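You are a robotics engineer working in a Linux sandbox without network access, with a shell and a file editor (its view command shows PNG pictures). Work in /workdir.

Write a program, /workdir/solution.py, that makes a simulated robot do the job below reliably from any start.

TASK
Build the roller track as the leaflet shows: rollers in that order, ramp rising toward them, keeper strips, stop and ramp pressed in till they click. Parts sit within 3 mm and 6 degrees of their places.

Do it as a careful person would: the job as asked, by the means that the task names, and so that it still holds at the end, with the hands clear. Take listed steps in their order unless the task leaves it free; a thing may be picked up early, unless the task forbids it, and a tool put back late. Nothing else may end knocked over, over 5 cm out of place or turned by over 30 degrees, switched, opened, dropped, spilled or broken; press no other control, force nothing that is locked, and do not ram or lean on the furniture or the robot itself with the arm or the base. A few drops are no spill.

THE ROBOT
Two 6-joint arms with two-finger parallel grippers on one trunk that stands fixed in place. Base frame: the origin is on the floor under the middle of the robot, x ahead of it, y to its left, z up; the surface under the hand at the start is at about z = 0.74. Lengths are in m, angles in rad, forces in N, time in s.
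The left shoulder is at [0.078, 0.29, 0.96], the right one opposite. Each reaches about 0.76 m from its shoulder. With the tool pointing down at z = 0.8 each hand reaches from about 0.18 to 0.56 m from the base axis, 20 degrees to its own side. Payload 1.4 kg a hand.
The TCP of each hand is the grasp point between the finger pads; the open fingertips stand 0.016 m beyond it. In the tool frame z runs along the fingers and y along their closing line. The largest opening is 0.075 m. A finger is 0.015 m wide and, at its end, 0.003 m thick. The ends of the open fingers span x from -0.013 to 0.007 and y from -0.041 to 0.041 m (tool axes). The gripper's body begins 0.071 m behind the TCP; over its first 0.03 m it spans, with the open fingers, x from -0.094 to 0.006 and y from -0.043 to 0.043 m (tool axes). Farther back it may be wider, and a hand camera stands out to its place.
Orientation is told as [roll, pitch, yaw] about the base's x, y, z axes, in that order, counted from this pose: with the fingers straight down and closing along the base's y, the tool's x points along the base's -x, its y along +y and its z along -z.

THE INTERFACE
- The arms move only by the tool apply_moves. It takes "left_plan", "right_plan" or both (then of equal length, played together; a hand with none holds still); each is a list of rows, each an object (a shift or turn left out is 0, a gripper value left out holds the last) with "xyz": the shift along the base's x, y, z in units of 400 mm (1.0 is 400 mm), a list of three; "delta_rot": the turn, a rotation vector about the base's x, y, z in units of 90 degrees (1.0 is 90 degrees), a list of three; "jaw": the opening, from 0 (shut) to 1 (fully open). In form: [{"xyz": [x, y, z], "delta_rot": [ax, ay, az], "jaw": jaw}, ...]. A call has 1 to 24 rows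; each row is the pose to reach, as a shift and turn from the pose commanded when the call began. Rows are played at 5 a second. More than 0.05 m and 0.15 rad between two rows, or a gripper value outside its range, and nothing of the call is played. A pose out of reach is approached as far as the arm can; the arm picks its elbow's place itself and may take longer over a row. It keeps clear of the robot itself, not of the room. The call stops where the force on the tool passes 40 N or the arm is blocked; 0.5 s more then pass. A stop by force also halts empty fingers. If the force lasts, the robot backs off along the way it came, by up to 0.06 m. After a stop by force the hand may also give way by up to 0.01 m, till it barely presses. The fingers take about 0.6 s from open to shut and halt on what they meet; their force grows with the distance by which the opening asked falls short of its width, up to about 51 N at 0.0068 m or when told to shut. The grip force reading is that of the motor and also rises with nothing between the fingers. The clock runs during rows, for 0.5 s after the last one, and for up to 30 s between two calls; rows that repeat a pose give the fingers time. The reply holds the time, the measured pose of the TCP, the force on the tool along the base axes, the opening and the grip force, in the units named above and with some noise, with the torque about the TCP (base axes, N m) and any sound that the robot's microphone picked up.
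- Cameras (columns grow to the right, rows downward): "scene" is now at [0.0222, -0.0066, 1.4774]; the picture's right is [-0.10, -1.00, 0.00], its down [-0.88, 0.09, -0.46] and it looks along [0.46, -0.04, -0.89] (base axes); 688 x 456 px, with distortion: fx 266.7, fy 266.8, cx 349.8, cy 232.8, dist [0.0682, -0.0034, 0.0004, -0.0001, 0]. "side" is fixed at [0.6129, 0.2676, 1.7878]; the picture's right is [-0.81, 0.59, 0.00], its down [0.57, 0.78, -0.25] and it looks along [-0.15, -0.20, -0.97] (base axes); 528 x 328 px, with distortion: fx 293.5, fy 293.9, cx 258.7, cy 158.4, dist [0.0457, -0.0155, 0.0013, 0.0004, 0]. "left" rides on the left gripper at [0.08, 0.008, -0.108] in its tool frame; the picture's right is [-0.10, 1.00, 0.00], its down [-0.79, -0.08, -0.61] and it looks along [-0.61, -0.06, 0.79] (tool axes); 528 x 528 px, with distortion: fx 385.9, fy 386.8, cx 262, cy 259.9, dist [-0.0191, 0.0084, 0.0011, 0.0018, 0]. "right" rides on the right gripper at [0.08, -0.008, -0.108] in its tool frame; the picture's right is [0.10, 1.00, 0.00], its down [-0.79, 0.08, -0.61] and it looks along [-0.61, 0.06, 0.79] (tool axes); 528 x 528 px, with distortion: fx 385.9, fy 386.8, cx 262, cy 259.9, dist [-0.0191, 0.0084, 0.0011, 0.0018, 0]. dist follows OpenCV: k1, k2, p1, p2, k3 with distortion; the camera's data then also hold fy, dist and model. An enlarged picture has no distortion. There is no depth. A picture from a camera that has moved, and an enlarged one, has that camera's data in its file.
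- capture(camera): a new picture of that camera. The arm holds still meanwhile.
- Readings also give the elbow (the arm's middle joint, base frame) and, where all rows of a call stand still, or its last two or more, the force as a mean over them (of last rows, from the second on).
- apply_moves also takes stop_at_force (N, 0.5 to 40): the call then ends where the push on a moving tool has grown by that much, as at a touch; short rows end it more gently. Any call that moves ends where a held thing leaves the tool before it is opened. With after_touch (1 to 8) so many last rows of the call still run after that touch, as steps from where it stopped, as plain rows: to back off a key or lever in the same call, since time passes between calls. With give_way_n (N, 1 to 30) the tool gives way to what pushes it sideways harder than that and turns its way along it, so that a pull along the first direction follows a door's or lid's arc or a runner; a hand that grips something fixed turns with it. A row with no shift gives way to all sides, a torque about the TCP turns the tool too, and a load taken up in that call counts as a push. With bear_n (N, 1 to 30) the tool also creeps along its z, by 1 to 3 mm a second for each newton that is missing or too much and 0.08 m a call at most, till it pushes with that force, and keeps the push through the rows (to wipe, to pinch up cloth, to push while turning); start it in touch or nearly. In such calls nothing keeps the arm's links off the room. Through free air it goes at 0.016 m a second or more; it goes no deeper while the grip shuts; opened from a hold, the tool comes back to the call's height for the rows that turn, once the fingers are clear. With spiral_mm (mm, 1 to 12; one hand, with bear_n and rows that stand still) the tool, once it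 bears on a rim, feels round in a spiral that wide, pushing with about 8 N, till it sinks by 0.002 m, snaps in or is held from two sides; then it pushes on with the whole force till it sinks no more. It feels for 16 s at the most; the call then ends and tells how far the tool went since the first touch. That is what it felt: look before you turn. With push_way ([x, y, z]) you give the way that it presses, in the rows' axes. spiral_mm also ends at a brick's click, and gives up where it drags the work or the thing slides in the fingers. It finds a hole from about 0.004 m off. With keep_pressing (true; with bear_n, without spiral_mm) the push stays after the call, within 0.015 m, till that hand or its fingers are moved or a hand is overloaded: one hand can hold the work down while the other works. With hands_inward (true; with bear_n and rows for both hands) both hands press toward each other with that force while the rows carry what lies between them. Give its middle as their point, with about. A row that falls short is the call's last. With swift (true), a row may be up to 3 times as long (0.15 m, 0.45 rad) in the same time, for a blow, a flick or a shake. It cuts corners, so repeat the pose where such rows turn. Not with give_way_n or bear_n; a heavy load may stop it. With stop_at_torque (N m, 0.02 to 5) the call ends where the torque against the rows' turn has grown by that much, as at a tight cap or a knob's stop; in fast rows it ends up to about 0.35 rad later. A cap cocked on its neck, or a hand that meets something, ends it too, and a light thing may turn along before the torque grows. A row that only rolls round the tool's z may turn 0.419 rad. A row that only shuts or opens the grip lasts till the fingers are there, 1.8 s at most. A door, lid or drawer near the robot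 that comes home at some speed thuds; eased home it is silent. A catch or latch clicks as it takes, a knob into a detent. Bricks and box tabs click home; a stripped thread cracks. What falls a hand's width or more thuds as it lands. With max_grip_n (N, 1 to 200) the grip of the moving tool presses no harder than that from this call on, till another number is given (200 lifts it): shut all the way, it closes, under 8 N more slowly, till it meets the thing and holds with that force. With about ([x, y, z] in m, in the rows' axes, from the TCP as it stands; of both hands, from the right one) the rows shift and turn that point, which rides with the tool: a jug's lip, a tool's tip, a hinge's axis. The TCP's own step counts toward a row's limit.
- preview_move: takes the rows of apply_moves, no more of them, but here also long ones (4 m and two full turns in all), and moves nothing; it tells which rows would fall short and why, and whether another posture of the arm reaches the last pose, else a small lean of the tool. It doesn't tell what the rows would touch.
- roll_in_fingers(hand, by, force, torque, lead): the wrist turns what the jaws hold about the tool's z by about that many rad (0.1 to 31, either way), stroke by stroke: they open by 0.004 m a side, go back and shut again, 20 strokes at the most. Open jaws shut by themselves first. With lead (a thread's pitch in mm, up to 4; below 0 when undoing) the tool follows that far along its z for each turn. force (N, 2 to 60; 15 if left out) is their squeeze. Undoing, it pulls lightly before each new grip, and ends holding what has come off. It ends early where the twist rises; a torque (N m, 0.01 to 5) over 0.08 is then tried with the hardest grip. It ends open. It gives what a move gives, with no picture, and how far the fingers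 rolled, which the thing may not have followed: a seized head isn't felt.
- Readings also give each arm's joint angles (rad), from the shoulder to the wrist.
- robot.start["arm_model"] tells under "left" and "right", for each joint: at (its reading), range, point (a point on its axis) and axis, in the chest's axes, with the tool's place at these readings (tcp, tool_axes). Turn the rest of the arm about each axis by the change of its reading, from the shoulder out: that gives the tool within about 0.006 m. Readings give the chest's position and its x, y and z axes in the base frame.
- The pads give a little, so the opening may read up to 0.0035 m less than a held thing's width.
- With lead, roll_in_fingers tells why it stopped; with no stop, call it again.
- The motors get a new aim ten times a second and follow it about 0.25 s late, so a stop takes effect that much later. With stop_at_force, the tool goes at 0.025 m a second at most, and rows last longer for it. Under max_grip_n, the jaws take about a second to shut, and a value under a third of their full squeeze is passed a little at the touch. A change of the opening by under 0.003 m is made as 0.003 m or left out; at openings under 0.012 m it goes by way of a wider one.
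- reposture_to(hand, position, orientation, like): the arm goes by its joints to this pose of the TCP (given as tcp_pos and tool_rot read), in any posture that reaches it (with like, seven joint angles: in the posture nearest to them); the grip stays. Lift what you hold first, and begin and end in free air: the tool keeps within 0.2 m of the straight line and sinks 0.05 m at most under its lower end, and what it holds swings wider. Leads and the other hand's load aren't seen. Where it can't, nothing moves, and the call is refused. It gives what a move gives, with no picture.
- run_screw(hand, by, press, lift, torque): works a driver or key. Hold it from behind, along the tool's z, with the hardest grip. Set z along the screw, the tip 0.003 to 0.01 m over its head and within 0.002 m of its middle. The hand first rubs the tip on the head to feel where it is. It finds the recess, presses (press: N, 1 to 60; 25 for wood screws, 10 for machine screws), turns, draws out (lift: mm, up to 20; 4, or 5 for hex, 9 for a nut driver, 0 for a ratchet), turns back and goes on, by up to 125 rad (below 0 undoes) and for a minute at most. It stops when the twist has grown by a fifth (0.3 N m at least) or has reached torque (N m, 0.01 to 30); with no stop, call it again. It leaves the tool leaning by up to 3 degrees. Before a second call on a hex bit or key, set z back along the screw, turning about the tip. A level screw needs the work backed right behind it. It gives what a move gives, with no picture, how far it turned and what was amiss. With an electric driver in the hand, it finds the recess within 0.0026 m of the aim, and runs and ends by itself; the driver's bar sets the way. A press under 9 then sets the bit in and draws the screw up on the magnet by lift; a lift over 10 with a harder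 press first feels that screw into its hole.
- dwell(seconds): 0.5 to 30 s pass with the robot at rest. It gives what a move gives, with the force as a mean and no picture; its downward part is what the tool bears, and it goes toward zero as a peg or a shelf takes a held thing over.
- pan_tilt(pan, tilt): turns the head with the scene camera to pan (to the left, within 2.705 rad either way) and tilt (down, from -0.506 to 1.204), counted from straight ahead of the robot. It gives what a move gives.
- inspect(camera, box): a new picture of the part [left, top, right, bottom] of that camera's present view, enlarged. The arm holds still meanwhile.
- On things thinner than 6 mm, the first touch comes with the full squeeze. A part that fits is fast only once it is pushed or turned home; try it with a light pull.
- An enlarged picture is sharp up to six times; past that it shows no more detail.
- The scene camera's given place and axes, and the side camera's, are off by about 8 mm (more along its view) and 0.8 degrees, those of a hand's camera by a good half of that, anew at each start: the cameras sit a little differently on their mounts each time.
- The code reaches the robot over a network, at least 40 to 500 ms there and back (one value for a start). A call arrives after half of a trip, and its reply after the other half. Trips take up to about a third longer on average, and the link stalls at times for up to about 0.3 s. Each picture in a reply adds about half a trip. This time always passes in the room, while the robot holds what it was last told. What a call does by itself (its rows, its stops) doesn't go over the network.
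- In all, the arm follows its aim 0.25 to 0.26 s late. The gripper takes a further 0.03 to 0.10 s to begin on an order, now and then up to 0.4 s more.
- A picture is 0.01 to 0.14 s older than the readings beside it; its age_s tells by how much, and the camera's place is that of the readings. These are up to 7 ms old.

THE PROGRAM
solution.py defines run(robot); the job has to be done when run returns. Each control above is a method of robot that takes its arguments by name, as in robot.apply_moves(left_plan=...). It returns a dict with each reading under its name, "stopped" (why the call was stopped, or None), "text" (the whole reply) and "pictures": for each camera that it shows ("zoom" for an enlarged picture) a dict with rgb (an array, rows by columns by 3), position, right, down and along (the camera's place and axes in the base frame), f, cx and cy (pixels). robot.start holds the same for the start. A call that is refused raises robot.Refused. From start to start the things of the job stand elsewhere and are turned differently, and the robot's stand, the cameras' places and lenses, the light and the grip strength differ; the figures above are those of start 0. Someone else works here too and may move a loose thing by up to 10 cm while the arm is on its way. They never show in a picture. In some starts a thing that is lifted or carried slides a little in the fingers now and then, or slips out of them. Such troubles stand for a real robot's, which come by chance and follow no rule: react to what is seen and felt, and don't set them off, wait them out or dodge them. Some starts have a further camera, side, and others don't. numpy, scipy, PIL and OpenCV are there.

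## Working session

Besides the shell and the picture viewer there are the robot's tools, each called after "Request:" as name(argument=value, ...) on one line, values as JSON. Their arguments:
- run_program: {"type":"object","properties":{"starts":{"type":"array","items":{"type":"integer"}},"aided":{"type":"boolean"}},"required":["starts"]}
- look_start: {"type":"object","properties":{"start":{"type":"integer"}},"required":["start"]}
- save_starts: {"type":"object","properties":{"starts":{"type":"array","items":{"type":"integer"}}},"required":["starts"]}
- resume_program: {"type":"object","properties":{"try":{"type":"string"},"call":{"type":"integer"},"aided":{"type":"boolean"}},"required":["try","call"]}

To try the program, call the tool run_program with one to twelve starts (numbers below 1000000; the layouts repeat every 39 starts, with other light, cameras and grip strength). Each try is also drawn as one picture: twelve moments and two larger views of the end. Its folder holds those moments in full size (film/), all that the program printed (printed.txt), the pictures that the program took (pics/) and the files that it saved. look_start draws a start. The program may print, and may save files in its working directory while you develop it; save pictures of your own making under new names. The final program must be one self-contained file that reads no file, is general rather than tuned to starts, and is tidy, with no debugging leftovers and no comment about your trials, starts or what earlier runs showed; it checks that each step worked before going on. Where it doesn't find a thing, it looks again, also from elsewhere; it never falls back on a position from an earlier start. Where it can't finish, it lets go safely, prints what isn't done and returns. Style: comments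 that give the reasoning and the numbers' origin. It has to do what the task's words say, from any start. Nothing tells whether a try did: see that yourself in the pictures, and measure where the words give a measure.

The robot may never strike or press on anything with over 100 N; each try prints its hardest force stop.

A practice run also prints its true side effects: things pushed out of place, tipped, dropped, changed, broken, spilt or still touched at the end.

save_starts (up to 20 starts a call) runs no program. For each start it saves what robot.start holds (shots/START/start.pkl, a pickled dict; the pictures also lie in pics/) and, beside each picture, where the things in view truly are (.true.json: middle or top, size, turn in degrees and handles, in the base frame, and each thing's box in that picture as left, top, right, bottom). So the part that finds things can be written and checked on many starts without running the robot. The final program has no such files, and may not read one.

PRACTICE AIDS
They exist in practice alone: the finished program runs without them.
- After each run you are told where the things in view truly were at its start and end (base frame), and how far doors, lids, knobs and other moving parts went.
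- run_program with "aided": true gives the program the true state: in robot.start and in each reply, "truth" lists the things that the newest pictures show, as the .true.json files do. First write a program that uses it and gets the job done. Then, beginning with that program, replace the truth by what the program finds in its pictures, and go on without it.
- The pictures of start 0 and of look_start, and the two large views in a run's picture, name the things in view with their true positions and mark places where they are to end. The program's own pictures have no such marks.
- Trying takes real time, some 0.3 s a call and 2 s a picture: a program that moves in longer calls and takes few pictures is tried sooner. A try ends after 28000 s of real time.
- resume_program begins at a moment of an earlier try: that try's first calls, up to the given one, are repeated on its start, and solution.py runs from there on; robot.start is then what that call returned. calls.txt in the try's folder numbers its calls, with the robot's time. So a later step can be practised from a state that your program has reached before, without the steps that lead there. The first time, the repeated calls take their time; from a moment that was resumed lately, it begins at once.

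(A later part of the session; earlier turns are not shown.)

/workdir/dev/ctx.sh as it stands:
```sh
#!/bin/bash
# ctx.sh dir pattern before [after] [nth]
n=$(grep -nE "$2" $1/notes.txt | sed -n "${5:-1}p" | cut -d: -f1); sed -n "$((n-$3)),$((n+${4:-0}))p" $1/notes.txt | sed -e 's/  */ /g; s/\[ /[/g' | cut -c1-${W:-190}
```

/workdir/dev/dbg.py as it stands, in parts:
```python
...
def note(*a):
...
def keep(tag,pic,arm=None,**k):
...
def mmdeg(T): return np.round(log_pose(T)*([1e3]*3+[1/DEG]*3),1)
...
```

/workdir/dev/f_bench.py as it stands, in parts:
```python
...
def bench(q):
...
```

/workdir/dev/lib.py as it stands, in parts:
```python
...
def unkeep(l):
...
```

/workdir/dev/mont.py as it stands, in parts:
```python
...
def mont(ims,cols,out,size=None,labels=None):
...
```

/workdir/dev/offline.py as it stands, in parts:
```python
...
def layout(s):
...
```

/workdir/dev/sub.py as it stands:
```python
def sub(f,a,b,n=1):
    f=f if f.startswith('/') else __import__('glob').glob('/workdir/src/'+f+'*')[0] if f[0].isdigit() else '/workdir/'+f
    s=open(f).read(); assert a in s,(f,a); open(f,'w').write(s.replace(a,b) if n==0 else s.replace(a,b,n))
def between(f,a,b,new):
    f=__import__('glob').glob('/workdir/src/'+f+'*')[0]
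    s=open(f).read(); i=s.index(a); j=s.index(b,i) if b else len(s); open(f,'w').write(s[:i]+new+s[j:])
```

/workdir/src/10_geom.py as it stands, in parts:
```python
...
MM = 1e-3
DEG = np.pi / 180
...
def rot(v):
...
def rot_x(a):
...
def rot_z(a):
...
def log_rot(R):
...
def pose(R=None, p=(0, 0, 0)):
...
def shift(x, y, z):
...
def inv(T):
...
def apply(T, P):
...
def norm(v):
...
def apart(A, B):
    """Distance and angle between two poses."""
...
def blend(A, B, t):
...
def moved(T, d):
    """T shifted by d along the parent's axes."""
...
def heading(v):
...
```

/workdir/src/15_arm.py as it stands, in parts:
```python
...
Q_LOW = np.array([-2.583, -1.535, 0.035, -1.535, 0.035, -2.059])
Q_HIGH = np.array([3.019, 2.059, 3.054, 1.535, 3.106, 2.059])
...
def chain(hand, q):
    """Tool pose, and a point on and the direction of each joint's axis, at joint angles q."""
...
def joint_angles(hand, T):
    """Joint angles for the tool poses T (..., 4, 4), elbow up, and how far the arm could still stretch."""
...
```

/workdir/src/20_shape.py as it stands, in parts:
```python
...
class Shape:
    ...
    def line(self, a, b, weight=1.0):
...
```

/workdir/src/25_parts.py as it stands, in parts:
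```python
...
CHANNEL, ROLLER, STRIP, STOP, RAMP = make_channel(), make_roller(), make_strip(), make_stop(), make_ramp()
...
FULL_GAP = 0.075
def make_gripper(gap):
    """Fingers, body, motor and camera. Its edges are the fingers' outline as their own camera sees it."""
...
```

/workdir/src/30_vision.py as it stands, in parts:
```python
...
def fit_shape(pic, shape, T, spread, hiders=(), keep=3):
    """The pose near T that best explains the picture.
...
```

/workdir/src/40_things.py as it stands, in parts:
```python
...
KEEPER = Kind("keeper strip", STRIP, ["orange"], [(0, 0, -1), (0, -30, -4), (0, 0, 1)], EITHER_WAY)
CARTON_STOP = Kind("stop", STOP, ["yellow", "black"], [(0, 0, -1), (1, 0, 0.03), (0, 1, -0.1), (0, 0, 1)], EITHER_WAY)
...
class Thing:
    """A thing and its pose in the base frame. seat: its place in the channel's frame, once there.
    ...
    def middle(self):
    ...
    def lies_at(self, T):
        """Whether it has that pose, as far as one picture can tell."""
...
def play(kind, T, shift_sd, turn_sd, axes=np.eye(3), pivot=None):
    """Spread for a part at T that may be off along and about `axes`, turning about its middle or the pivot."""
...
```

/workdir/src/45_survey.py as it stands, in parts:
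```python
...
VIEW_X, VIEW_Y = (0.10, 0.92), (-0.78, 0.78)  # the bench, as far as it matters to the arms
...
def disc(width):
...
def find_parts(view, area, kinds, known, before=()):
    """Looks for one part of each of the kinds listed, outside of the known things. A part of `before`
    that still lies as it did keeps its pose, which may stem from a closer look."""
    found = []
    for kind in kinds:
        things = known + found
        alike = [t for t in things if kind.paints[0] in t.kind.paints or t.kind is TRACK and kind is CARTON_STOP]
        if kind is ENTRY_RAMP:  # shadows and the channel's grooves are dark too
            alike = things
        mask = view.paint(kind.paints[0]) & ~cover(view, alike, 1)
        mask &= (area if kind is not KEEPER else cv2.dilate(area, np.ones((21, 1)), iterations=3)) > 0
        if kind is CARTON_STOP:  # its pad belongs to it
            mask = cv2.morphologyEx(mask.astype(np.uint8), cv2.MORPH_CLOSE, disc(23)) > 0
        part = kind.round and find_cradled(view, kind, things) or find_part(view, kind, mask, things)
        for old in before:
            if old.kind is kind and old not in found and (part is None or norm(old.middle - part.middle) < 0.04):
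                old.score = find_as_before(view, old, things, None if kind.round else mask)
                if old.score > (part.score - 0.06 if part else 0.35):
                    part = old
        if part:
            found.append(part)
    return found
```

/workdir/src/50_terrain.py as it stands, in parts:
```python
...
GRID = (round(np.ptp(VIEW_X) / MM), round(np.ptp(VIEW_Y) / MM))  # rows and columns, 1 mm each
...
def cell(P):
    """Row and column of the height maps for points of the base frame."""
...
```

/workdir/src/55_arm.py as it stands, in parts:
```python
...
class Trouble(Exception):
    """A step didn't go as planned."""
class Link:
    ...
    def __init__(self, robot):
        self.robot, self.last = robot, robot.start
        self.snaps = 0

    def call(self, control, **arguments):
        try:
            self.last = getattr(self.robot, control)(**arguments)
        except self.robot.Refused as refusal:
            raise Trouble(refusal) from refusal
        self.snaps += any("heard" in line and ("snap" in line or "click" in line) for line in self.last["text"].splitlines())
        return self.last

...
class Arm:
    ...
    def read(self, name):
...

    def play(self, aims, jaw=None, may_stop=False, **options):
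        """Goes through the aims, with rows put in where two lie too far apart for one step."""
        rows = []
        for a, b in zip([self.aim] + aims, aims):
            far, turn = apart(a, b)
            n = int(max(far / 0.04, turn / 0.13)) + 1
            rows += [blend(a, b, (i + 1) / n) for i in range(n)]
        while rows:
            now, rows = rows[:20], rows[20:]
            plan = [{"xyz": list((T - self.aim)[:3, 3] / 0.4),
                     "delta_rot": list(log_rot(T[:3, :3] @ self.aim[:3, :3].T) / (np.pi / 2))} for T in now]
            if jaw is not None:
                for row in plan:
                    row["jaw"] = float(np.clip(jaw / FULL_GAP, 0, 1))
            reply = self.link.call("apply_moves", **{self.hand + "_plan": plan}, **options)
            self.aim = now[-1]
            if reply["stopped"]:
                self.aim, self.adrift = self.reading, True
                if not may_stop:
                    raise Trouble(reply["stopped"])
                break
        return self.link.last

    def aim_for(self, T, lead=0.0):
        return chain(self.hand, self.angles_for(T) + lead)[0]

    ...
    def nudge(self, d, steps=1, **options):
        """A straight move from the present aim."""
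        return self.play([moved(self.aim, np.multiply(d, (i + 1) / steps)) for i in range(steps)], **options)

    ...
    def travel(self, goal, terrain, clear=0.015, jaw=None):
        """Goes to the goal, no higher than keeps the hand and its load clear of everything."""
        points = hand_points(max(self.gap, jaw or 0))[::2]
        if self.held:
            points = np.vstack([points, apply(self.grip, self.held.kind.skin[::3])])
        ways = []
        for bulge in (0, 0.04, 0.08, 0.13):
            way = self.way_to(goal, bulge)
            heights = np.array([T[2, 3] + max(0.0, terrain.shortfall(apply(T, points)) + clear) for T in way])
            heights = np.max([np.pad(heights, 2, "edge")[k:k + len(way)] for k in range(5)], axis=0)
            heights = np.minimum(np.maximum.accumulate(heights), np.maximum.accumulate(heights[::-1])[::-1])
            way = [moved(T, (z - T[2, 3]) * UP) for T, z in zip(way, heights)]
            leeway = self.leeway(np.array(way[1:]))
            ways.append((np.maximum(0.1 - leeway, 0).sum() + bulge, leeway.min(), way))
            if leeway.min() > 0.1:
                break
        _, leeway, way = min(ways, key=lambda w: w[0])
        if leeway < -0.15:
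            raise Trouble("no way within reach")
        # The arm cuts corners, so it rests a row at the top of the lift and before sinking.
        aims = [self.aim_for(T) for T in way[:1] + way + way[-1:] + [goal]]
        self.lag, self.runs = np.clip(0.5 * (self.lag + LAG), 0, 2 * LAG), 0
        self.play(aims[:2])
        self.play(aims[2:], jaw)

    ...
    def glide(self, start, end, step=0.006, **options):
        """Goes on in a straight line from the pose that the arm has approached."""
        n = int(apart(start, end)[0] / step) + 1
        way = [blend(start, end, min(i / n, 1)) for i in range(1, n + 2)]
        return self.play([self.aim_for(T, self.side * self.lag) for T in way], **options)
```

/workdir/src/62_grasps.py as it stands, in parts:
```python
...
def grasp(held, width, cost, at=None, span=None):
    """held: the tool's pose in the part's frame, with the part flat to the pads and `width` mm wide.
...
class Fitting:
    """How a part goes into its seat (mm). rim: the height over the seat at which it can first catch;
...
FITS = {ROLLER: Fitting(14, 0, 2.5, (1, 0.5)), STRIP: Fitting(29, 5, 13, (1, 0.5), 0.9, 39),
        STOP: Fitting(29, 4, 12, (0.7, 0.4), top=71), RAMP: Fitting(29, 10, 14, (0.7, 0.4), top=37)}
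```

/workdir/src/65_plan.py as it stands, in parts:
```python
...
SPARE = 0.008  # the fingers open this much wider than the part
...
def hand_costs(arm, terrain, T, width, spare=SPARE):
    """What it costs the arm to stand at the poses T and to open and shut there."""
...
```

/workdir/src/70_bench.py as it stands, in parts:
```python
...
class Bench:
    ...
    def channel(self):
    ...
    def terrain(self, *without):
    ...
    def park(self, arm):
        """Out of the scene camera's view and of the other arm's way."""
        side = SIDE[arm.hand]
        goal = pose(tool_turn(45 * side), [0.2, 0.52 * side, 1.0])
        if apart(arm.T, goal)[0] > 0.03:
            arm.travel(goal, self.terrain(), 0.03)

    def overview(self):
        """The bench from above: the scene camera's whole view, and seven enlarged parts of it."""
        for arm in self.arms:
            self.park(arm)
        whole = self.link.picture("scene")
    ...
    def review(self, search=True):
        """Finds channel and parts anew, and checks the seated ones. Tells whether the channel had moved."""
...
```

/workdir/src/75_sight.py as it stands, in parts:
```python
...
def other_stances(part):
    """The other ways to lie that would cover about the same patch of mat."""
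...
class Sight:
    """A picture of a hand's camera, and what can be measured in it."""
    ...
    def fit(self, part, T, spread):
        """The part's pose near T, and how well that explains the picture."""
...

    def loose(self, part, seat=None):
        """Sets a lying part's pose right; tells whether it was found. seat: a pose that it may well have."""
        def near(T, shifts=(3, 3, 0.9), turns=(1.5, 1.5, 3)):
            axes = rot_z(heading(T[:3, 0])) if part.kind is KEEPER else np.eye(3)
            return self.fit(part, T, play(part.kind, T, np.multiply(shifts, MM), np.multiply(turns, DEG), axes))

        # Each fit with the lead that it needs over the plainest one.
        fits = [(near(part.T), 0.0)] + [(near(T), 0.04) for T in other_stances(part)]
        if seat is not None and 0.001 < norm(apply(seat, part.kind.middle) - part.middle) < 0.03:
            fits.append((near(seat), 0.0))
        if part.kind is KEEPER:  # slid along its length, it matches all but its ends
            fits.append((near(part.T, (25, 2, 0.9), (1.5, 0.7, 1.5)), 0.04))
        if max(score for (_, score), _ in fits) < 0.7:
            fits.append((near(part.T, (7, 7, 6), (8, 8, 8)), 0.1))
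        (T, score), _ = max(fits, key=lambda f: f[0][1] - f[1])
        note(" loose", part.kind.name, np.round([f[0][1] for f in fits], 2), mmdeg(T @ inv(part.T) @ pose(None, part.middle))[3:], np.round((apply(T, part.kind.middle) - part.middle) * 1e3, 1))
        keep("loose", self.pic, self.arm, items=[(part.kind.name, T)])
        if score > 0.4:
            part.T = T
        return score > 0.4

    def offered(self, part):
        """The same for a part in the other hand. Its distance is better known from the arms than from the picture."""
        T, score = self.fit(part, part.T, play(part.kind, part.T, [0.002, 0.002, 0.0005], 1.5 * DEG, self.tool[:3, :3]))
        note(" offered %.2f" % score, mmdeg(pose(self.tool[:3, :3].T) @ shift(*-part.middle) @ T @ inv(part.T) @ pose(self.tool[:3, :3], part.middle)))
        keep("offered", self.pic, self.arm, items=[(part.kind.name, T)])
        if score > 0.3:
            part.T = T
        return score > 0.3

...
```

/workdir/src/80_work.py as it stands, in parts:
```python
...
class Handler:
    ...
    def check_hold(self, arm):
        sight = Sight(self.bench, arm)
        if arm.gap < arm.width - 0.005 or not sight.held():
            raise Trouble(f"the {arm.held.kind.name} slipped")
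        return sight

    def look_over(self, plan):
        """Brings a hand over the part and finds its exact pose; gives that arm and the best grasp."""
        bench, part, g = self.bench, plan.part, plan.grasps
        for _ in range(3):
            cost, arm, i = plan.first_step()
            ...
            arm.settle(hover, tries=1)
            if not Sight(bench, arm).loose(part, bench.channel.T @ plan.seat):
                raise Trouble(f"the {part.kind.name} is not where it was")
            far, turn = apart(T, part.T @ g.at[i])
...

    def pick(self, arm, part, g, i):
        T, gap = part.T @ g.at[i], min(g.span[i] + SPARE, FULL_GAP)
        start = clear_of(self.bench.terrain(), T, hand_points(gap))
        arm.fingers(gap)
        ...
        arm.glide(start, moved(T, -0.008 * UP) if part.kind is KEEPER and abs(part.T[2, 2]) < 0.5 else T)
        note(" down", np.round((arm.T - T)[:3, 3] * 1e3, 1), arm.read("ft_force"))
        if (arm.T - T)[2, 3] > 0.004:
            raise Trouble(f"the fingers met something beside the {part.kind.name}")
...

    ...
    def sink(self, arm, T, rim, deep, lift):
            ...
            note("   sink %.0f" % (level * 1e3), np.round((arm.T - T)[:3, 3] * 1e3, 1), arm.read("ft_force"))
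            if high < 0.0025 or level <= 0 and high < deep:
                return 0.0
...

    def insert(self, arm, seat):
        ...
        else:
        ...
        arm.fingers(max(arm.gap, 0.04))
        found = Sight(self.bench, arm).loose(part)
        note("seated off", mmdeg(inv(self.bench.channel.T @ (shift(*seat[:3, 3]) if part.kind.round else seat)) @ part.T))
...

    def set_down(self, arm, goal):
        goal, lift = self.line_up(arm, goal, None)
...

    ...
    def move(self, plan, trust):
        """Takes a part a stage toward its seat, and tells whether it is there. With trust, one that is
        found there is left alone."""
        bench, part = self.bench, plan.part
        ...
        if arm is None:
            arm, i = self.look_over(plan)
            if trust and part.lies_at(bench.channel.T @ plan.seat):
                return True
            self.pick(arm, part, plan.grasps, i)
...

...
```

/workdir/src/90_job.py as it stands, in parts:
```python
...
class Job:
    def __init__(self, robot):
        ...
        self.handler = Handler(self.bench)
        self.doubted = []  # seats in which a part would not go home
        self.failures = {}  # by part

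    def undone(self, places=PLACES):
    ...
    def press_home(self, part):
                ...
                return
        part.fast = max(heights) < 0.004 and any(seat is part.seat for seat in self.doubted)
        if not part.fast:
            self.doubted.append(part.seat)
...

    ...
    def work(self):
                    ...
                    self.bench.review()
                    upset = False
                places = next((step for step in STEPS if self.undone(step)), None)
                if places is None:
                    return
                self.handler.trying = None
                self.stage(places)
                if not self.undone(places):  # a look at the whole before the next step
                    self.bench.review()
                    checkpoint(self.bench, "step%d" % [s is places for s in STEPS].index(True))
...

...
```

```bash
cd /workdir && cat > /tmp/t1.py <<'E'
exec(open('/workdir/dev/lib.py').read())
for d in ('028_start0','028_start1','028_start3'):
    L=pickle.load(open(f'runs/{d}/log.pkl','rb'))['log']
    for i,l in enumerate(L):
        if l['tag']!='loose' or l['items'][0][0]!='keeper strip': continue
        T=l['items'][0][1]
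        if abs(T[2,2])>.5: continue
        p=unkeep(l); hid=[(make_gripper(l['gap']),inv(l['mount']),1.5*MM)]
        roll=np.arcsin(T[2,2]); mid=apply(T,KEEPER.middle)
        ax=T[:3,0]*np.sign(np.cross(T[:3,0],T[:3,2])[2]); R=rot(ax*(7.6*DEG-roll)); T0=shift(*mid)@pose(R)@shift(*-mid)@T
        out=''
        for rs,sl in ((1.5,3),(0.3,3),(0.3,25)):
            sp=play(KEEPER,T0,np.array([sl,3,.9])*MM,np.array([rs,.5,2])*DEG,rot_z(heading(T0[:3,0])))
            f=fit_shape(p,STRIP,inv(p.at)@T0,sp,hid); F=p.at@f.T
            out+=' | %.2f roll %.1f d %s'%(f.share,np.arcsin(F[2,2])/DEG,np.round((apply(F,KEEPER.middle)-mid)*1e3,1))
        print(d[-1],i,'roll %.1f pitch %.1f z %.1f'%(roll/DEG,np.arcsin(T[2,0])/DEG,mid[2]*1e3-740),out)
E
python3 /tmp/t1.py; sed -n '/^def own_hand/,/^$/p' src/*.py
```

```text
0 69 roll 7.8 pitch -0.1 z 2.5  | 0.00 roll 7.6 d [0. 0. 0.] | 0.00 roll 7.6 d [0. 0. 0.] | 0.00 roll 7.6 d [0. 0. 0.]
0 77 roll 13.4 pitch 0.4 z 4.8  | 0.00 roll 7.6 d [-0.  0.  0.] | 0.00 roll 7.6 d [-0.  0.  0.] | 0.00 roll 7.6 d [-0.  0.  0.]
0 79 roll 8.3 pitch 0.5 z 5.2  | 0.00 roll 7.6 d [ 0. -0.  0.] | 0.00 roll 7.6 d [ 0. -0.  0.] | 0.00 roll 7.6 d [ 0. -0.  0.]
1 85 roll 15.7 pitch -0.5 z 6.7  | 0.00 roll 7.6 d [0. 0. 0.] | 0.00 roll 7.6 d [0. 0. 0.] | 0.00 roll 7.6 d [0. 0. 0.]
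1 87 roll 7.3 pitch 1.4 z 7.5  | 0.00 roll 7.6 d [0. 0. 0.] | 0.00 roll 7.6 d [0. 0. 0.] | 0.00 roll 7.6 d [0. 0. 0.]
1 89 roll 15.5 pitch -0.5 z 7.1  | 0.00 roll 7.6 d [-0. -0.  0.] | 0.00 roll 7.6 d [-0. -0.  0.] | 0.00 roll 7.6 d [-0. -0.  0.]
1 98 roll 7.5 pitch 1.3 z 7.7  | 0.00 roll 7.6 d [0. 0. 0.] | 0.00 roll 7.6 d [0. 0. 0.] | 0.00 roll 7.6 d [0. 0. 0.]
1 105 roll 7.9 pitch -0.2 z 3.1  | 0.00 roll 7.6 d [-0.  0. -0.] | 0.00 roll 7.6 d [-0.  0. -0.] | 0.00 roll 7.6 d [-0.  0. -0.]
3 68 roll 8.2 pitch -0.3 z 2.4  | 0.00 roll 7.6 d [ 0.  0. -0.] | 0.00 roll 7.6 d [ 0.  0. -0.] | 0.00 roll 7.6 d [ 0.  0. -0.]
3 76 roll 8.5 pitch -0.1 z 3.7  | 0.00 roll 7.6 d [-0.  0.  0.] | 0.00 roll 7.6 d [-0.  0.  0.] | 0.00 roll 7.6 d [-0.  0.  0.]
3 84 roll 7.1 pitch 0.7 z 5.0  | 0.00 roll 7.6 d [ 0.  0. -0.] | 0.00 roll 7.6 d [ 0.  0. -0.] | 0.00 roll 7.6 d [ 0.  0. -0.]
3 86 roll 7.3 pitch 0.1 z 3.8  | 0.00 roll 7.6 d [0. 0. 0.] | 0.00 roll 7.6 d [0. 0. 0.] | 0.00 roll 7.6 d [0. 0. 0.]
def own_hand(arm):
    """The gripper as a hider in its own camera's pictures."""
    fingers = make_gripper(arm.gap)
    del fingers.planes[-1]  # the camera itself
    return fingers, inv(arm.mount), 1.5 * MM
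```

```bash
cd /workdir && sed -i "s/hid=\[(make_gripper(l\['gap'\]),inv/g=make_gripper(l['gap']); del g.planes[-1]; hid=[(g,inv/" /tmp/t1.py && python3 /tmp/t1.py | sed -e 's/  */ /g'; sed -n '/^def search/,/^def refine/p' src/30_vision.py
```

```text
0 69 roll 7.8 pitch -0.1 z 2.5 | 0.92 roll 7.8 d [ 0.2 0.9 -1.1] | 0.92 roll 7.7 d [ 0.2 0.9 -1. ] | 0.92 roll 7.7 d [ 0.2 0.9 -1.1]
0 77 roll 13.4 pitch 0.4 z 4.8 | 0.89 roll 13.4 d [ 0. -0.2 -0. ] | 0.84 roll 7.8 d [-1. 5.1 0.1] | 0.84 roll 7.8 d [-1.1 5.2 0.2]
0 79 roll 8.3 pitch 0.5 z 5.2 | 0.79 roll 8.3 d [ 0.1 -0.2 -0.1] | 0.79 roll 7.8 d [-0.3 0.5 0.3] | 0.79 roll 7.8 d [-0.2 0.3 0.2]
1 85 roll 15.7 pitch -0.5 z 6.7 | 0.88 roll 15.5 d [ 0.1 0.1 -0.1] | 0.54 roll 7.8 d [-1. 0.1 -1.6] | 0.54 roll 7.7 d [-0.9 0.1 -1.6]
1 87 roll 7.3 pitch 1.4 z 7.5 | 0.81 roll 7.3 d [ 0.2 0.3 -0.2] | 0.80 roll 7.5 d [ 0.2 0.2 -0.2] | 0.81 roll 7.5 d [ 0.2 0.2 -0.2]
1 89 roll 15.5 pitch -0.5 z 7.1 | 0.93 roll 15.2 d [-0.1 -0. 0.1] | 0.60 roll 8.1 d [ 0.5 0.2 -0.8] | 0.60 roll 7.7 d [ 1.6 0.6 -0.9]
1 98 roll 7.5 pitch 1.3 z 7.7 | 0.79 roll 7.5 d [ 0. 0. -0.] | 0.79 roll 7.6 d [ 0. -0. 0.] | 0.79 roll 7.6 d [-0. -0. 0.]
1 105 roll 7.9 pitch -0.2 z 3.1 | 0.92 roll 7.9 d [ 1.2 0. -0.8] | 0.92 roll 7.7 d [ 1.2 0. -0.9] | 0.92 roll 7.7 d [ 1.3 0. -0.9]
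3 68 roll 8.2 pitch -0.3 z 2.4 | 0.97 roll 8.0 d [ 1. 0.2 -1. ] | 0.97 roll 7.7 d [ 1.1 0.2 -1.1] | 0.97 roll 7.7 d [ 1.1 0.2 -1.1]
3 76 roll 8.5 pitch -0.1 z 3.7 | 0.95 roll 8.5 d [-0.1 1.6 -1.3] | 0.94 roll 7.9 d [-0.1 1.6 -1.3] | 0.94 roll 7.9 d [-0.2 1.8 -1.4]
3 84 roll 7.1 pitch 0.7 z 5.0 | 0.83 roll 7.1 d [ 0.4 -0. -0.4] | 0.83 roll 7.3 d [ 0. -0. 0.] | 0.83 roll 7.3 d [-0. -0. 0.1]
3 86 roll 7.3 pitch 0.1 z 3.8 | 0.90 roll 7.1 d [ 0.5 -0.8 -0.6] | 0.89 roll 7.3 d [ 0.2 -0.3 -0.3] | 0.89 roll 7.3 d [ 0.2 -0.3 -0.3]
def search(pic, shape, T, spread, hiders, keep):
    """Coarse search round T: the best few distinct values of xi, for poses T * motion(spread @ xi)."""
    P, D, w, _ = outline(pic, shape, T, hiders, 4.0)
    if len(P) < 12:
        return []
    rng = np.random.default_rng(0)
    pick = rng.permutation(len(P))[:350]
    P, D, w = P[pick], D[pick], w[pick]
    u, n, J = linearise(pic, P, D, T)
    J = J @ spread
    sway = float(np.sqrt(np.mean((J * J).sum(1))))
    if sway < 1.0:
        return [np.zeros(spread.shape[1])]
    bins = np.round(np.arctan2(n[:, 1], n[:, 0]) / np.pi * BINS).astype(int) % BINS
    nearest = pic.nearest_edges()
    P32, top = P.astype(np.float32), pic.size - 1

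    def misses(xi, m=len(P)):
        v = xi @ spread.T
        R = (T[:3, :3] @ Rotation.from_rotvec(v[:, 3:]).as_matrix()).astype(np.float32)
        u = pic.project(P32[:m] @ R.transpose(0, 2, 1) + apply(T, v[:, :3])[:, None].astype(np.float32))
        at = np.clip(u + 0.5, 0, top).astype(int)
        return nearest[bins[:m], at[..., 1], at[..., 0]] - u

    def merit(xi, width, m=len(P)):
        miss = (misses(xi, m) ** 2).sum(2)
        return np.exp(-miss / (2 * width ** 2)) @ w[:m] / w[:m].sum() - 0.002 * (xi * xi).sum(1)

    k = spread.shape[1]
    xi = rng.normal(size=(int(np.clip(12 * sway ** 2, 60, 4000)), k)) * 1.2
    xi[0] = 0
    width = float(np.clip(sway / 4, 1.5, 7))
    xi = xi[np.argsort(-merit(xi, width, min(len(P), 160)))[:int(np.clip(5 * sway, 12, 90))]]
    for width in np.geomspace(width, 1.0, 9):
        miss = misses(xi)
        weight = w / (1 + (miss * miss).sum(2) / width ** 2) ** 2 / (width ** 2 * len(P) / 60)
        JW = J.T * weight[:, None]
        pull = JW @ (miss * n).sum(2)[..., None] - xi[..., None]
        xi = xi + np.linalg.solve(JW @ J + np.eye(k), pull)[..., 0]
    best = []
    for x in xi[np.argsort(-merit(xi, 1.0))]:
        if all(np.sqrt(np.mean((J @ (x - y)) ** 2)) > 1.2 for y in best):
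            best.append(x)
        if len(best) == keep:
            break
    return best


def refine(pic, shape, T0, spread, xi, hiders, reaches=(3.0, 2.0, 1.5)):
```

```bash
cd /workdir && W=120 dev/ctx.sh runs/028_start1 "pressed False 4.2" 10 24 | grep -v -E "settle|channel"; grep -h -B2 "heard: snap" runs/028_start*/notes.txt | grep press | awk '{print $NF}' | tr -d ']' | tr '\n' ' '; echo; grep -h -A1 "heard: snap" runs/028_start*/notes.txt | grep press | awk '{print $NF}' | tr -d ']' | tr '\n' ' '; grep -h "^pressed.*[34]\.[0-9] " runs/028_start0/notes.txt
```

```text
 press 10 [0. -1.7 3.3] [1.7 -0.9 8. ]
 press 22 [-0.2 -1.7 2.9] [1.1 0.2 12.5]
 press 34 [-0.3 -1.5 2.5] [2.7 -0.2 16.1]
 press 46 [-0.3 -1.5 2.1] [1.2 -0.7 21.2]
 press 58 [-0.2 -1.4 1.8] [0.4 0.1 24.6]
 press 69 [-0.1 -1.3 1.4] [-1.8 -1.1 27.3]
 press 77 [-0.2 -1.3 1. ] [-2.3 -2.1 30.9]
 press 81 [-1.2 -1.5 -1.5] [-1.7 -2. 30.3]
 press 86 [-1.8 -1.7 -3.2] [-4.2 -1.5 31.9]
 press 89 [-1.7 -1.6 -3.2] [-4.6 -2.8 32.8]
pressed False 4.2 [([0.475, -0.17, 0.767], 86.0, 3)]
press keeper strip right 0.0
 press 10 [0.2 -1.8 6.9] [3.3 -0.3 11. ]
 press 22 [0.1 -1.7 6.5] [2.5 0.8 15.5]
 press 34 [0.2 -1.7 5.9] [2.6 -2.2 19.1]
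 press 46 [0.2 -1.7 5.5] [0.9 -0.3 22.7]
 press 58 [0. -1.9 5.2] [0.1 -0.5 27.7]
 press 68 [0.3 -1.4 4.6] [-2.5 -1.6 30.5]
 press 76 [-1.1 -2. 0.6] [-2.7 -1.6 32. ]
 press 83 [-0.8 -1.9 0.3] [-4. -2.6 34.5]
 >> 583 apply_moves stopped in row 2 (right hand): the arm was blocked (hand on something outside); the commanded pose i
 press 87 [-8.5 -2.8 8.3] [1.2 -0.2 0.4]
pressed False 0.2 [([0.475, -0.164, 0.763], 86.0, 0)]
press keeper strip right 0.1
 press 10 [-0. 0.3 -1.1] [2.1 1.3 5.1]
 press 22 [0.8 -0.5 -2. ] [3. 3.1 9.6]
 press 34 [0.7 -0.3 -2.5] [-1.3 0.5 13.7]
 press 46 [0.7 -0.5 -2.9] [-1. 2.6 16.9]
 press 58 [0.5 -0.1 -3.6] [-2.9 0.9 20.4]
17. 20.1 12.4 17.1 17.1  8.5 14.7 9.5    20.4 24.6  20.6 17. 21.9  11.4 15.6 20.9 15.3  15.9 19.2 17.3 19.8 14.7 20.2 
 21.8  22.9 17.5 18.6 24.3 28.1 24.2 25.5 16.1 26.3 21.9 23.3 24.1 23.7 pressed True 4.7 [([0.359, -0.192, 0.764], -92.0, 0)]
```

```bash
cd /workdir && cat > /tmp/e1.py <<'E'
exec(open('/workdir/dev/sub.py').read())
between('55','    def play(self','    def aim_for','''    def within_reach(self, T):
        """The pose near T that keeps each joint off its ends; a row out of reach would cut the call short."""
        return chain(self.hand, np.clip(joint_angles(self.hand, T)[0], Q_LOW + 0.02, Q_HIGH - 0.02))[0]

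    def play(self, aims, jaw=None, may_stop=False, **options):
        """Goes through the aims, with rows put in where two lie too far apart for one step."""
        aims, rows = [self.within_reach(T) for T in aims], []
        for a, b in zip([self.aim] + aims, aims):
            far, turn = apart(a, b)
            n = int(max(far / 0.04, turn / 0.13)) + 1
            rows += [self.within_reach(blend(a, b, (i + 1) / n)) for i in range(n)]
        while rows:
            now, rows = rows[:20], rows[20:]
            plan = [{"xyz": list((T - self.aim)[:3, 3] / 0.4),
                     "delta_rot": list(log_rot(T[:3, :3] @ self.aim[:3, :3].T) / (np.pi / 2))} for T in now]
            if jaw is not None:
                for row in plan:
                    row["jaw"] = float(np.clip(jaw / FULL_GAP, 0, 1))
            reply = self.link.call("apply_moves", **{self.hand + "_plan": plan}, **options)
            self.aim = now[-1]
            if reply["stopped"] or "out of reach" in reply["text"]:
                self.aim, self.adrift = self.reading, True
                if not may_stop:
                    raise Trouble(reply["stopped"] or "a pose is out of reach")
                break

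    def regain_aim(self):
        """Rows count from the commanded pose, which a stop leaves unknown; this control sets it outright."""
        here = self.reading
        self.link.call("reposture_to", hand=self.hand, position=list(self.read("tcp_pos")),
                       orientation=list(self.read("tool_rot")), like=list(self.read("joint angles")))
        note(" regained", mmdeg(inv(here) @ self.reading))
        self.aim, self.adrift = here, False

''')
sub('55','return self.play([moved(self.aim','self.play([moved(self.aim')
sub('55','return self.play([self.aim_for(T, self.side','self.play([self.aim_for(T, self.side')
sub('55','        ways = []\n        for bulge','        ways, clear = [], clear + 0.01 * self.adrift\n        for bulge')
sub('55','''        self.snaps += any("heard" in line and ("snap" in line or "click" in line) for line in self.last["text"].splitlines())
''','''        heard = " ".join(line for line in self.last["text"].splitlines() if "heard" in line)
        self.snaps += "snap" in heard or "click" in heard
        self.popped |= "pop" in heard
''')
sub('55','        self.snaps = 0\n','        self.snaps, self.popped = 0, False  # parts heard going home, and coming out again\n')
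sub('70','''            arm.travel(goal, self.terrain(), 0.03)

''','''            arm.travel(goal, self.terrain(), 0.03)
        if arm.adrift and not arm.held:
            with suppress(Trouble):  # the next approach finds the aim too, only less well
                arm.regain_aim()

''')
# folding rule
sub('45','''        if kind is CARTON_STOP:  # its pad belongs to it
            mask = cv2.morphologyEx(mask.astype(np.uint8), cv2.MORPH_CLOSE, disc(23)) > 0
''','''        if kind is CARTON_STOP:  # its pad belongs to it; the folding rule is yellow too, but far longer
            mask = cv2.morphologyEx(mask.astype(np.uint8), cv2.MORPH_CLOSE, disc(23))
            for blob in cv2.findContours(mask, cv2.RETR_EXTERNAL, cv2.CHAIN_APPROX_SIMPLE)[0]:
                if max(cv2.minAreaRect(blob)[1]) > 125:
                    cv2.drawContours(mask, [blob], 0, 0, cv2.FILLED)
            mask = mask > 0
''')
between('75','    def loose(self','    def offered','''    def near(self, part, T, shifts, turns):
        """A fit whose leeway is given in mm and degrees; for a strip along it, across it and upward."""
        axes = rot_z(heading(T[:3, 0])) if part.kind is KEEPER else np.eye(3)
        return self.fit(part, T, play(part.kind, T, np.multiply(shifts, MM), np.multiply(turns, DEG), axes))

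    def loose(self, part):
        """Sets a lying part's pose right; tells whether it was found."""
        # Each fit with the lead that it needs over the plainest one.
        fits = [(self.near(part, T, (3, 3, 0.9), (1.5, 1.5, 3)), 0.04 * (T is not part.T))
                for T in [part.T] + other_stances(part)]
        if part.kind is KEEPER:  # slid along its length, it matches all but its ends
            fits.append((self.near(part, part.T, (25, 2, 0.9), (1.5, 0.7, 1.5)), 0.04))
        if max(score for (_, score), _ in fits) < 0.7:
            fits.append((self.near(part, part.T, (7, 7, 6), (8, 8, 8)), 0.1))
        (T, score), _ = max(fits, key=lambda f: f[0][1] - f[1])
        if part.kind is KEEPER and abs(T[2, 2]) < 0.5:  # its roll shows poorly, so the plain one is preferred
            roll = np.arcsin(KEEPER.rests[1][2, 2]) - np.arcsin(T[2, 2])
            flat = T @ pose(None, part.kind.middle) @ pose(rot_x(-roll * np.sign(T[2, 1]))) @ pose(None, -part.kind.middle)
            fits.append((self.near(part, flat, (3, 3, 0.9), (0.3, 0.7, 1.5)), -0.08))
            (T, score), _ = max(fits, key=lambda f: f[0][1] - f[1])
        note(" loose", part.kind.name, np.round([f[0][1] for f in fits], 2), mmdeg(T @ inv(part.T) @ pose(None, part.middle))[3:], np.round((apply(T, part.kind.middle) - part.middle) * 1e3, 1), "up %.1f" % (np.arcsin(T[2, 2]) / DEG))
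        keep("loose", self.pic, self.arm, items=[(part.kind.name, T)])
        if score > 0.4:
            part.T = T
        return score > 0.4

    def sits(self, part, seat):
        """Whether a part lies in its seat, the right way round; it may still stand a little proud."""
        there = Thing(part.kind, self.bench.channel.T @ (shift(*seat[:3, 3]) if part.kind.round else seat))
        fits = [self.near(part, T, (1.2, 1.2, 1), (1, 1, 0.7)) for T in [there.T] + other_stances(there)]
        note(" sits", part.kind.name, np.round([f[1] for f in fits], 2), mmdeg(inv(there.T) @ fits[0][0]))
        keep("sits", self.pic, self.arm, items=[(part.kind.name, fits[0][0])])
        return there.lies_at(fits[0][0]) and fits[0][1] > max(0.45, max(score for _, score in fits) - 0.06)

''')
sub('80','''    def look_over(self, plan):
        """Brings a hand over the part and finds its exact pose; gives that arm and the best grasp."""''','''    def look_over(self, plan, trust):
        """Brings a hand over the part and finds its exact pose; gives that arm and the best grasp.
        With trust, a part that is found in its seat needs neither."""''')
sub('80','''            if not Sight(bench, arm).loose(part, bench.channel.T @ plan.seat):
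''','''            sight = Sight(bench, arm)
            if trust and norm(apply(bench.channel.T @ plan.seat, part.kind.middle) - part.middle) < 0.02:
                if sight.channel(plan.seat) is not None and sight.sits(part, plan.seat):
                    return None, None
            if not sight.loose(part):
''')
sub('80','''            arm, i = self.look_over(plan)
            if trust and part.lies_at(bench.channel.T @ plan.seat):
''','''            arm, i = self.look_over(plan, trust)
            if arm is None:
''')
sub('80','''        """Takes a part a stage toward its seat, and tells whether it is there. With trust, one that is
        found there is left alone."""''','''        """Takes a part a stage toward its seat, and tells whether it is there."""''')
sub('80','''        T, gap = part.T @ g.at[i], min(g.span[i] + SPARE, FULL_GAP)
''','''        # Where there is room the fingers open wider, since one that comes down on a part's edge tips it.
        T, spans = part.T @ g.at[i], g.span[i] + np.arange(0, 0.013, 0.004)
        costs = np.maximum.accumulate(hand_costs(arm, self.bench.terrain(part), np.array([T] * len(spans)), spans))
        gap = min(spans[np.argmin(costs - 100 * spans)] + SPARE, FULL_GAP)
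''')
sub('80','''        note(" down", np.round((arm.T - T)[:3, 3] * 1e3, 1), arm.read("ft_force"))
        if (arm.T - T)[2, 3] > 0.004:''','''        note(" down", np.round((arm.T - T)[:3, 3] * 1e3, 1), arm.read("ft_force"), "open %.0f" % (gap * 1e3))
        if (arm.T - T)[2, 3] > 0.0055:''')
sub('80','''            if high < 0.0025 or level''','''            if level == levels[0] and norm((arm.T - T)[:2, 3]) > 0.0025:  # the approach went astray
                return max(high, level)
            if high < 0.0025 or level''')
between('80','''        found = Sight(self.bench, arm).loose(part)''','    def set_down','''        sight = Sight(self.bench, arm)
        if not sight.sits(part, seat):
            sight.loose(part)
            raise Trouble(f"the {part.kind.name} is not in its seat")

''')
sub('90','''        self.doubted = []  # seats in which a part would not go home
''','''        self.doubted = []  # seats in which a part would not go home
        self.jolted = []  # parts that were home when one was heard to pop out
''')
sub('90','''        part.fast = max(heights) < 0.004 and any(seat is part.seat for seat in self.doubted)
''','''        part.fast = max(heights) < 0.004 and (part in self.jolted or any(seat is part.seat for seat in self.doubted))
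''')
sub('90','''                    upset = False
''','''                    upset = False
                if self.bench.link.popped:
                    self.jolted += [part for part in self.bench.seated if part.fast]
                    for part in self.jolted:
                        part.fast = False
                    self.bench.link.popped = False
                    self.bench.review()
''')
sub('62','RAMP: Fitting(29, 10, 14, (0.7, 0.4), top=37)','RAMP: Fitting(29, 10, 14, (0.7, 0.4), top=40.5)')
sub('62','(0.7, 0.4), top=71)','(0.7, 0.4), top=71)')
E
python3 /tmp/e1.py && cat > /tmp/t2.py <<'E'
exec(open('/workdir/dev/lib.py').read())
for tw in KEEPER.twins:
    T=pose(rot_z(.4))@pose(rot_x(.1))@KEEPER.rests[1]@tw; k=KEEPER
    roll = np.arcsin(KEEPER.rests[1][2, 2]) - np.arcsin(T[2, 2])
    flat = T @ pose(None, k.middle) @ pose(rot_x(-roll * np.sign(T[2, 1]))) @ pose(None, -k.middle)
    print(np.arcsin(T[2,2])/DEG,np.arcsin(flat[2,2])/DEG)
E
python3 /tmp/t2.py; grep -n "press 10" -A0 runs/028_start[01]/notes.txt | tail -12 | cut -c1-120; grep -n "^press " runs/028_start[01]/notes.txt
```

```text
1.865065417283212 7.594643368591441
1.865065417283212 7.594643368591441
--
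runs/028_start1/notes.txt:410:   press 10 [ 0.2 -1.8  6.9] [ 3.3 -0.3 11. ]
--
runs/028_start1/notes.txt:425:   press 10 [-0.   0.3 -1.1] [2.1 1.3 5.1]
--
runs/028_start1/notes.txt:501:   press 10 [-0.5 -0.6  0.3] [1.3 0.2 7.2]
--
runs/028_start1/notes.txt:585:   press 10 [ 0.3 -0.3 -0.1] [1.2 0.2 7.6]
--
runs/028_start1/notes.txt:637:   press 10 [ 2.1 -0.4  0.8] [ 0.6 -0.8  7. ]
--
runs/028_start1/notes.txt:722:   press 10 [0.3 1.3 4.8] [-1.2 -1.3  7.9]
runs/028_start0/notes.txt:273:press keeper strip right 0.0
runs/028_start0/notes.txt:307:press keeper strip left 0.0
runs/028_start0/notes.txt:355:press keeper strip left 0.0
runs/028_start0/notes.txt:451:press keeper strip left 0.0
runs/028_start0/notes.txt:556:press stop left 0.0
runs/028_start0/notes.txt:617:press ramp right 0.0
runs/028_start1/notes.txt:313:press keeper strip left 0.0
runs/028_start1/notes.txt:391:press keeper strip right 0.0
runs/028_start1/notes.txt:406:press keeper strip right 0.0
runs/028_start1/notes.txt:421:press keeper strip right 0.1
runs/028_start1/notes.txt:497:press keeper strip left 0.7
runs/028_start1/notes.txt:581:press keeper strip right 0.0
runs/028_start1/notes.txt:633:press stop left 0.0
runs/028_start1/notes.txt:718:press ramp right 0.0
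```

```bash
cd /workdir && cat > dev/t_lay.py <<'E'
# draws layouts from above
exec(open('/workdir/dev/offline.py').read())
ims=[]
for s in map(int,sys.argv[1:]):
    b=layout(s); h=b.terrain().maps[...,0]; im=np.zeros(GRID+(3,),np.uint8); im[b.mat]=(40,70,70); im[b.tall>0]=(200,200,200)
    for t in sorted(b.things,key=lambda t:t.middle[2]*(t not in b.fixtures)):
        col={'keeper strip':(255,140,0),'stop':(255,255,0),'ramp':(160,100,255),'channel':(220,220,220),'rack':(90,90,90),'holder':(110,110,110)}.get(t.kind.name,(255,255,255))
        for k,V in enumerate(t.shape.corners):
            r,c=cell(apply(t.T,V)); H=cv2.convexHull(np.c_[c,r].astype(np.int32)); cv2.fillConvexPoly(im,H,tuple(int(x*(1-.25*(k%2))) for x in col)); cv2.polylines(im,[H],True,(0,0,0))
    for y in(.3,-.3):
        r,c=(VIEW_X[1]-.06)/MM,(VIEW_Y[1]-y)/MM; cv2.circle(im,(int(c),int(r)),600,(0,255,0),2)
    r=int((VIEW_X[1]-.17)/MM); cv2.line(im,(0,r),(2000,r),(255,0,0),2)
    ims.append(cv2.resize(im[int((VIEW_X[1]-.82)/MM):r+10,int((VIEW_Y[1]-.55)/MM):int((VIEW_Y[1]+.55)/MM)],None,fx=.42,fy=.42,interpolation=cv2.INTER_AREA))
mont(ims,3,'/tmp/m.png',None,sys.argv[1:])
E
python3 dev/t_lay.py 8 16 19 25 33 32 34 7 12 17 21 23 24 36 37
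```

```text
(no output)
```

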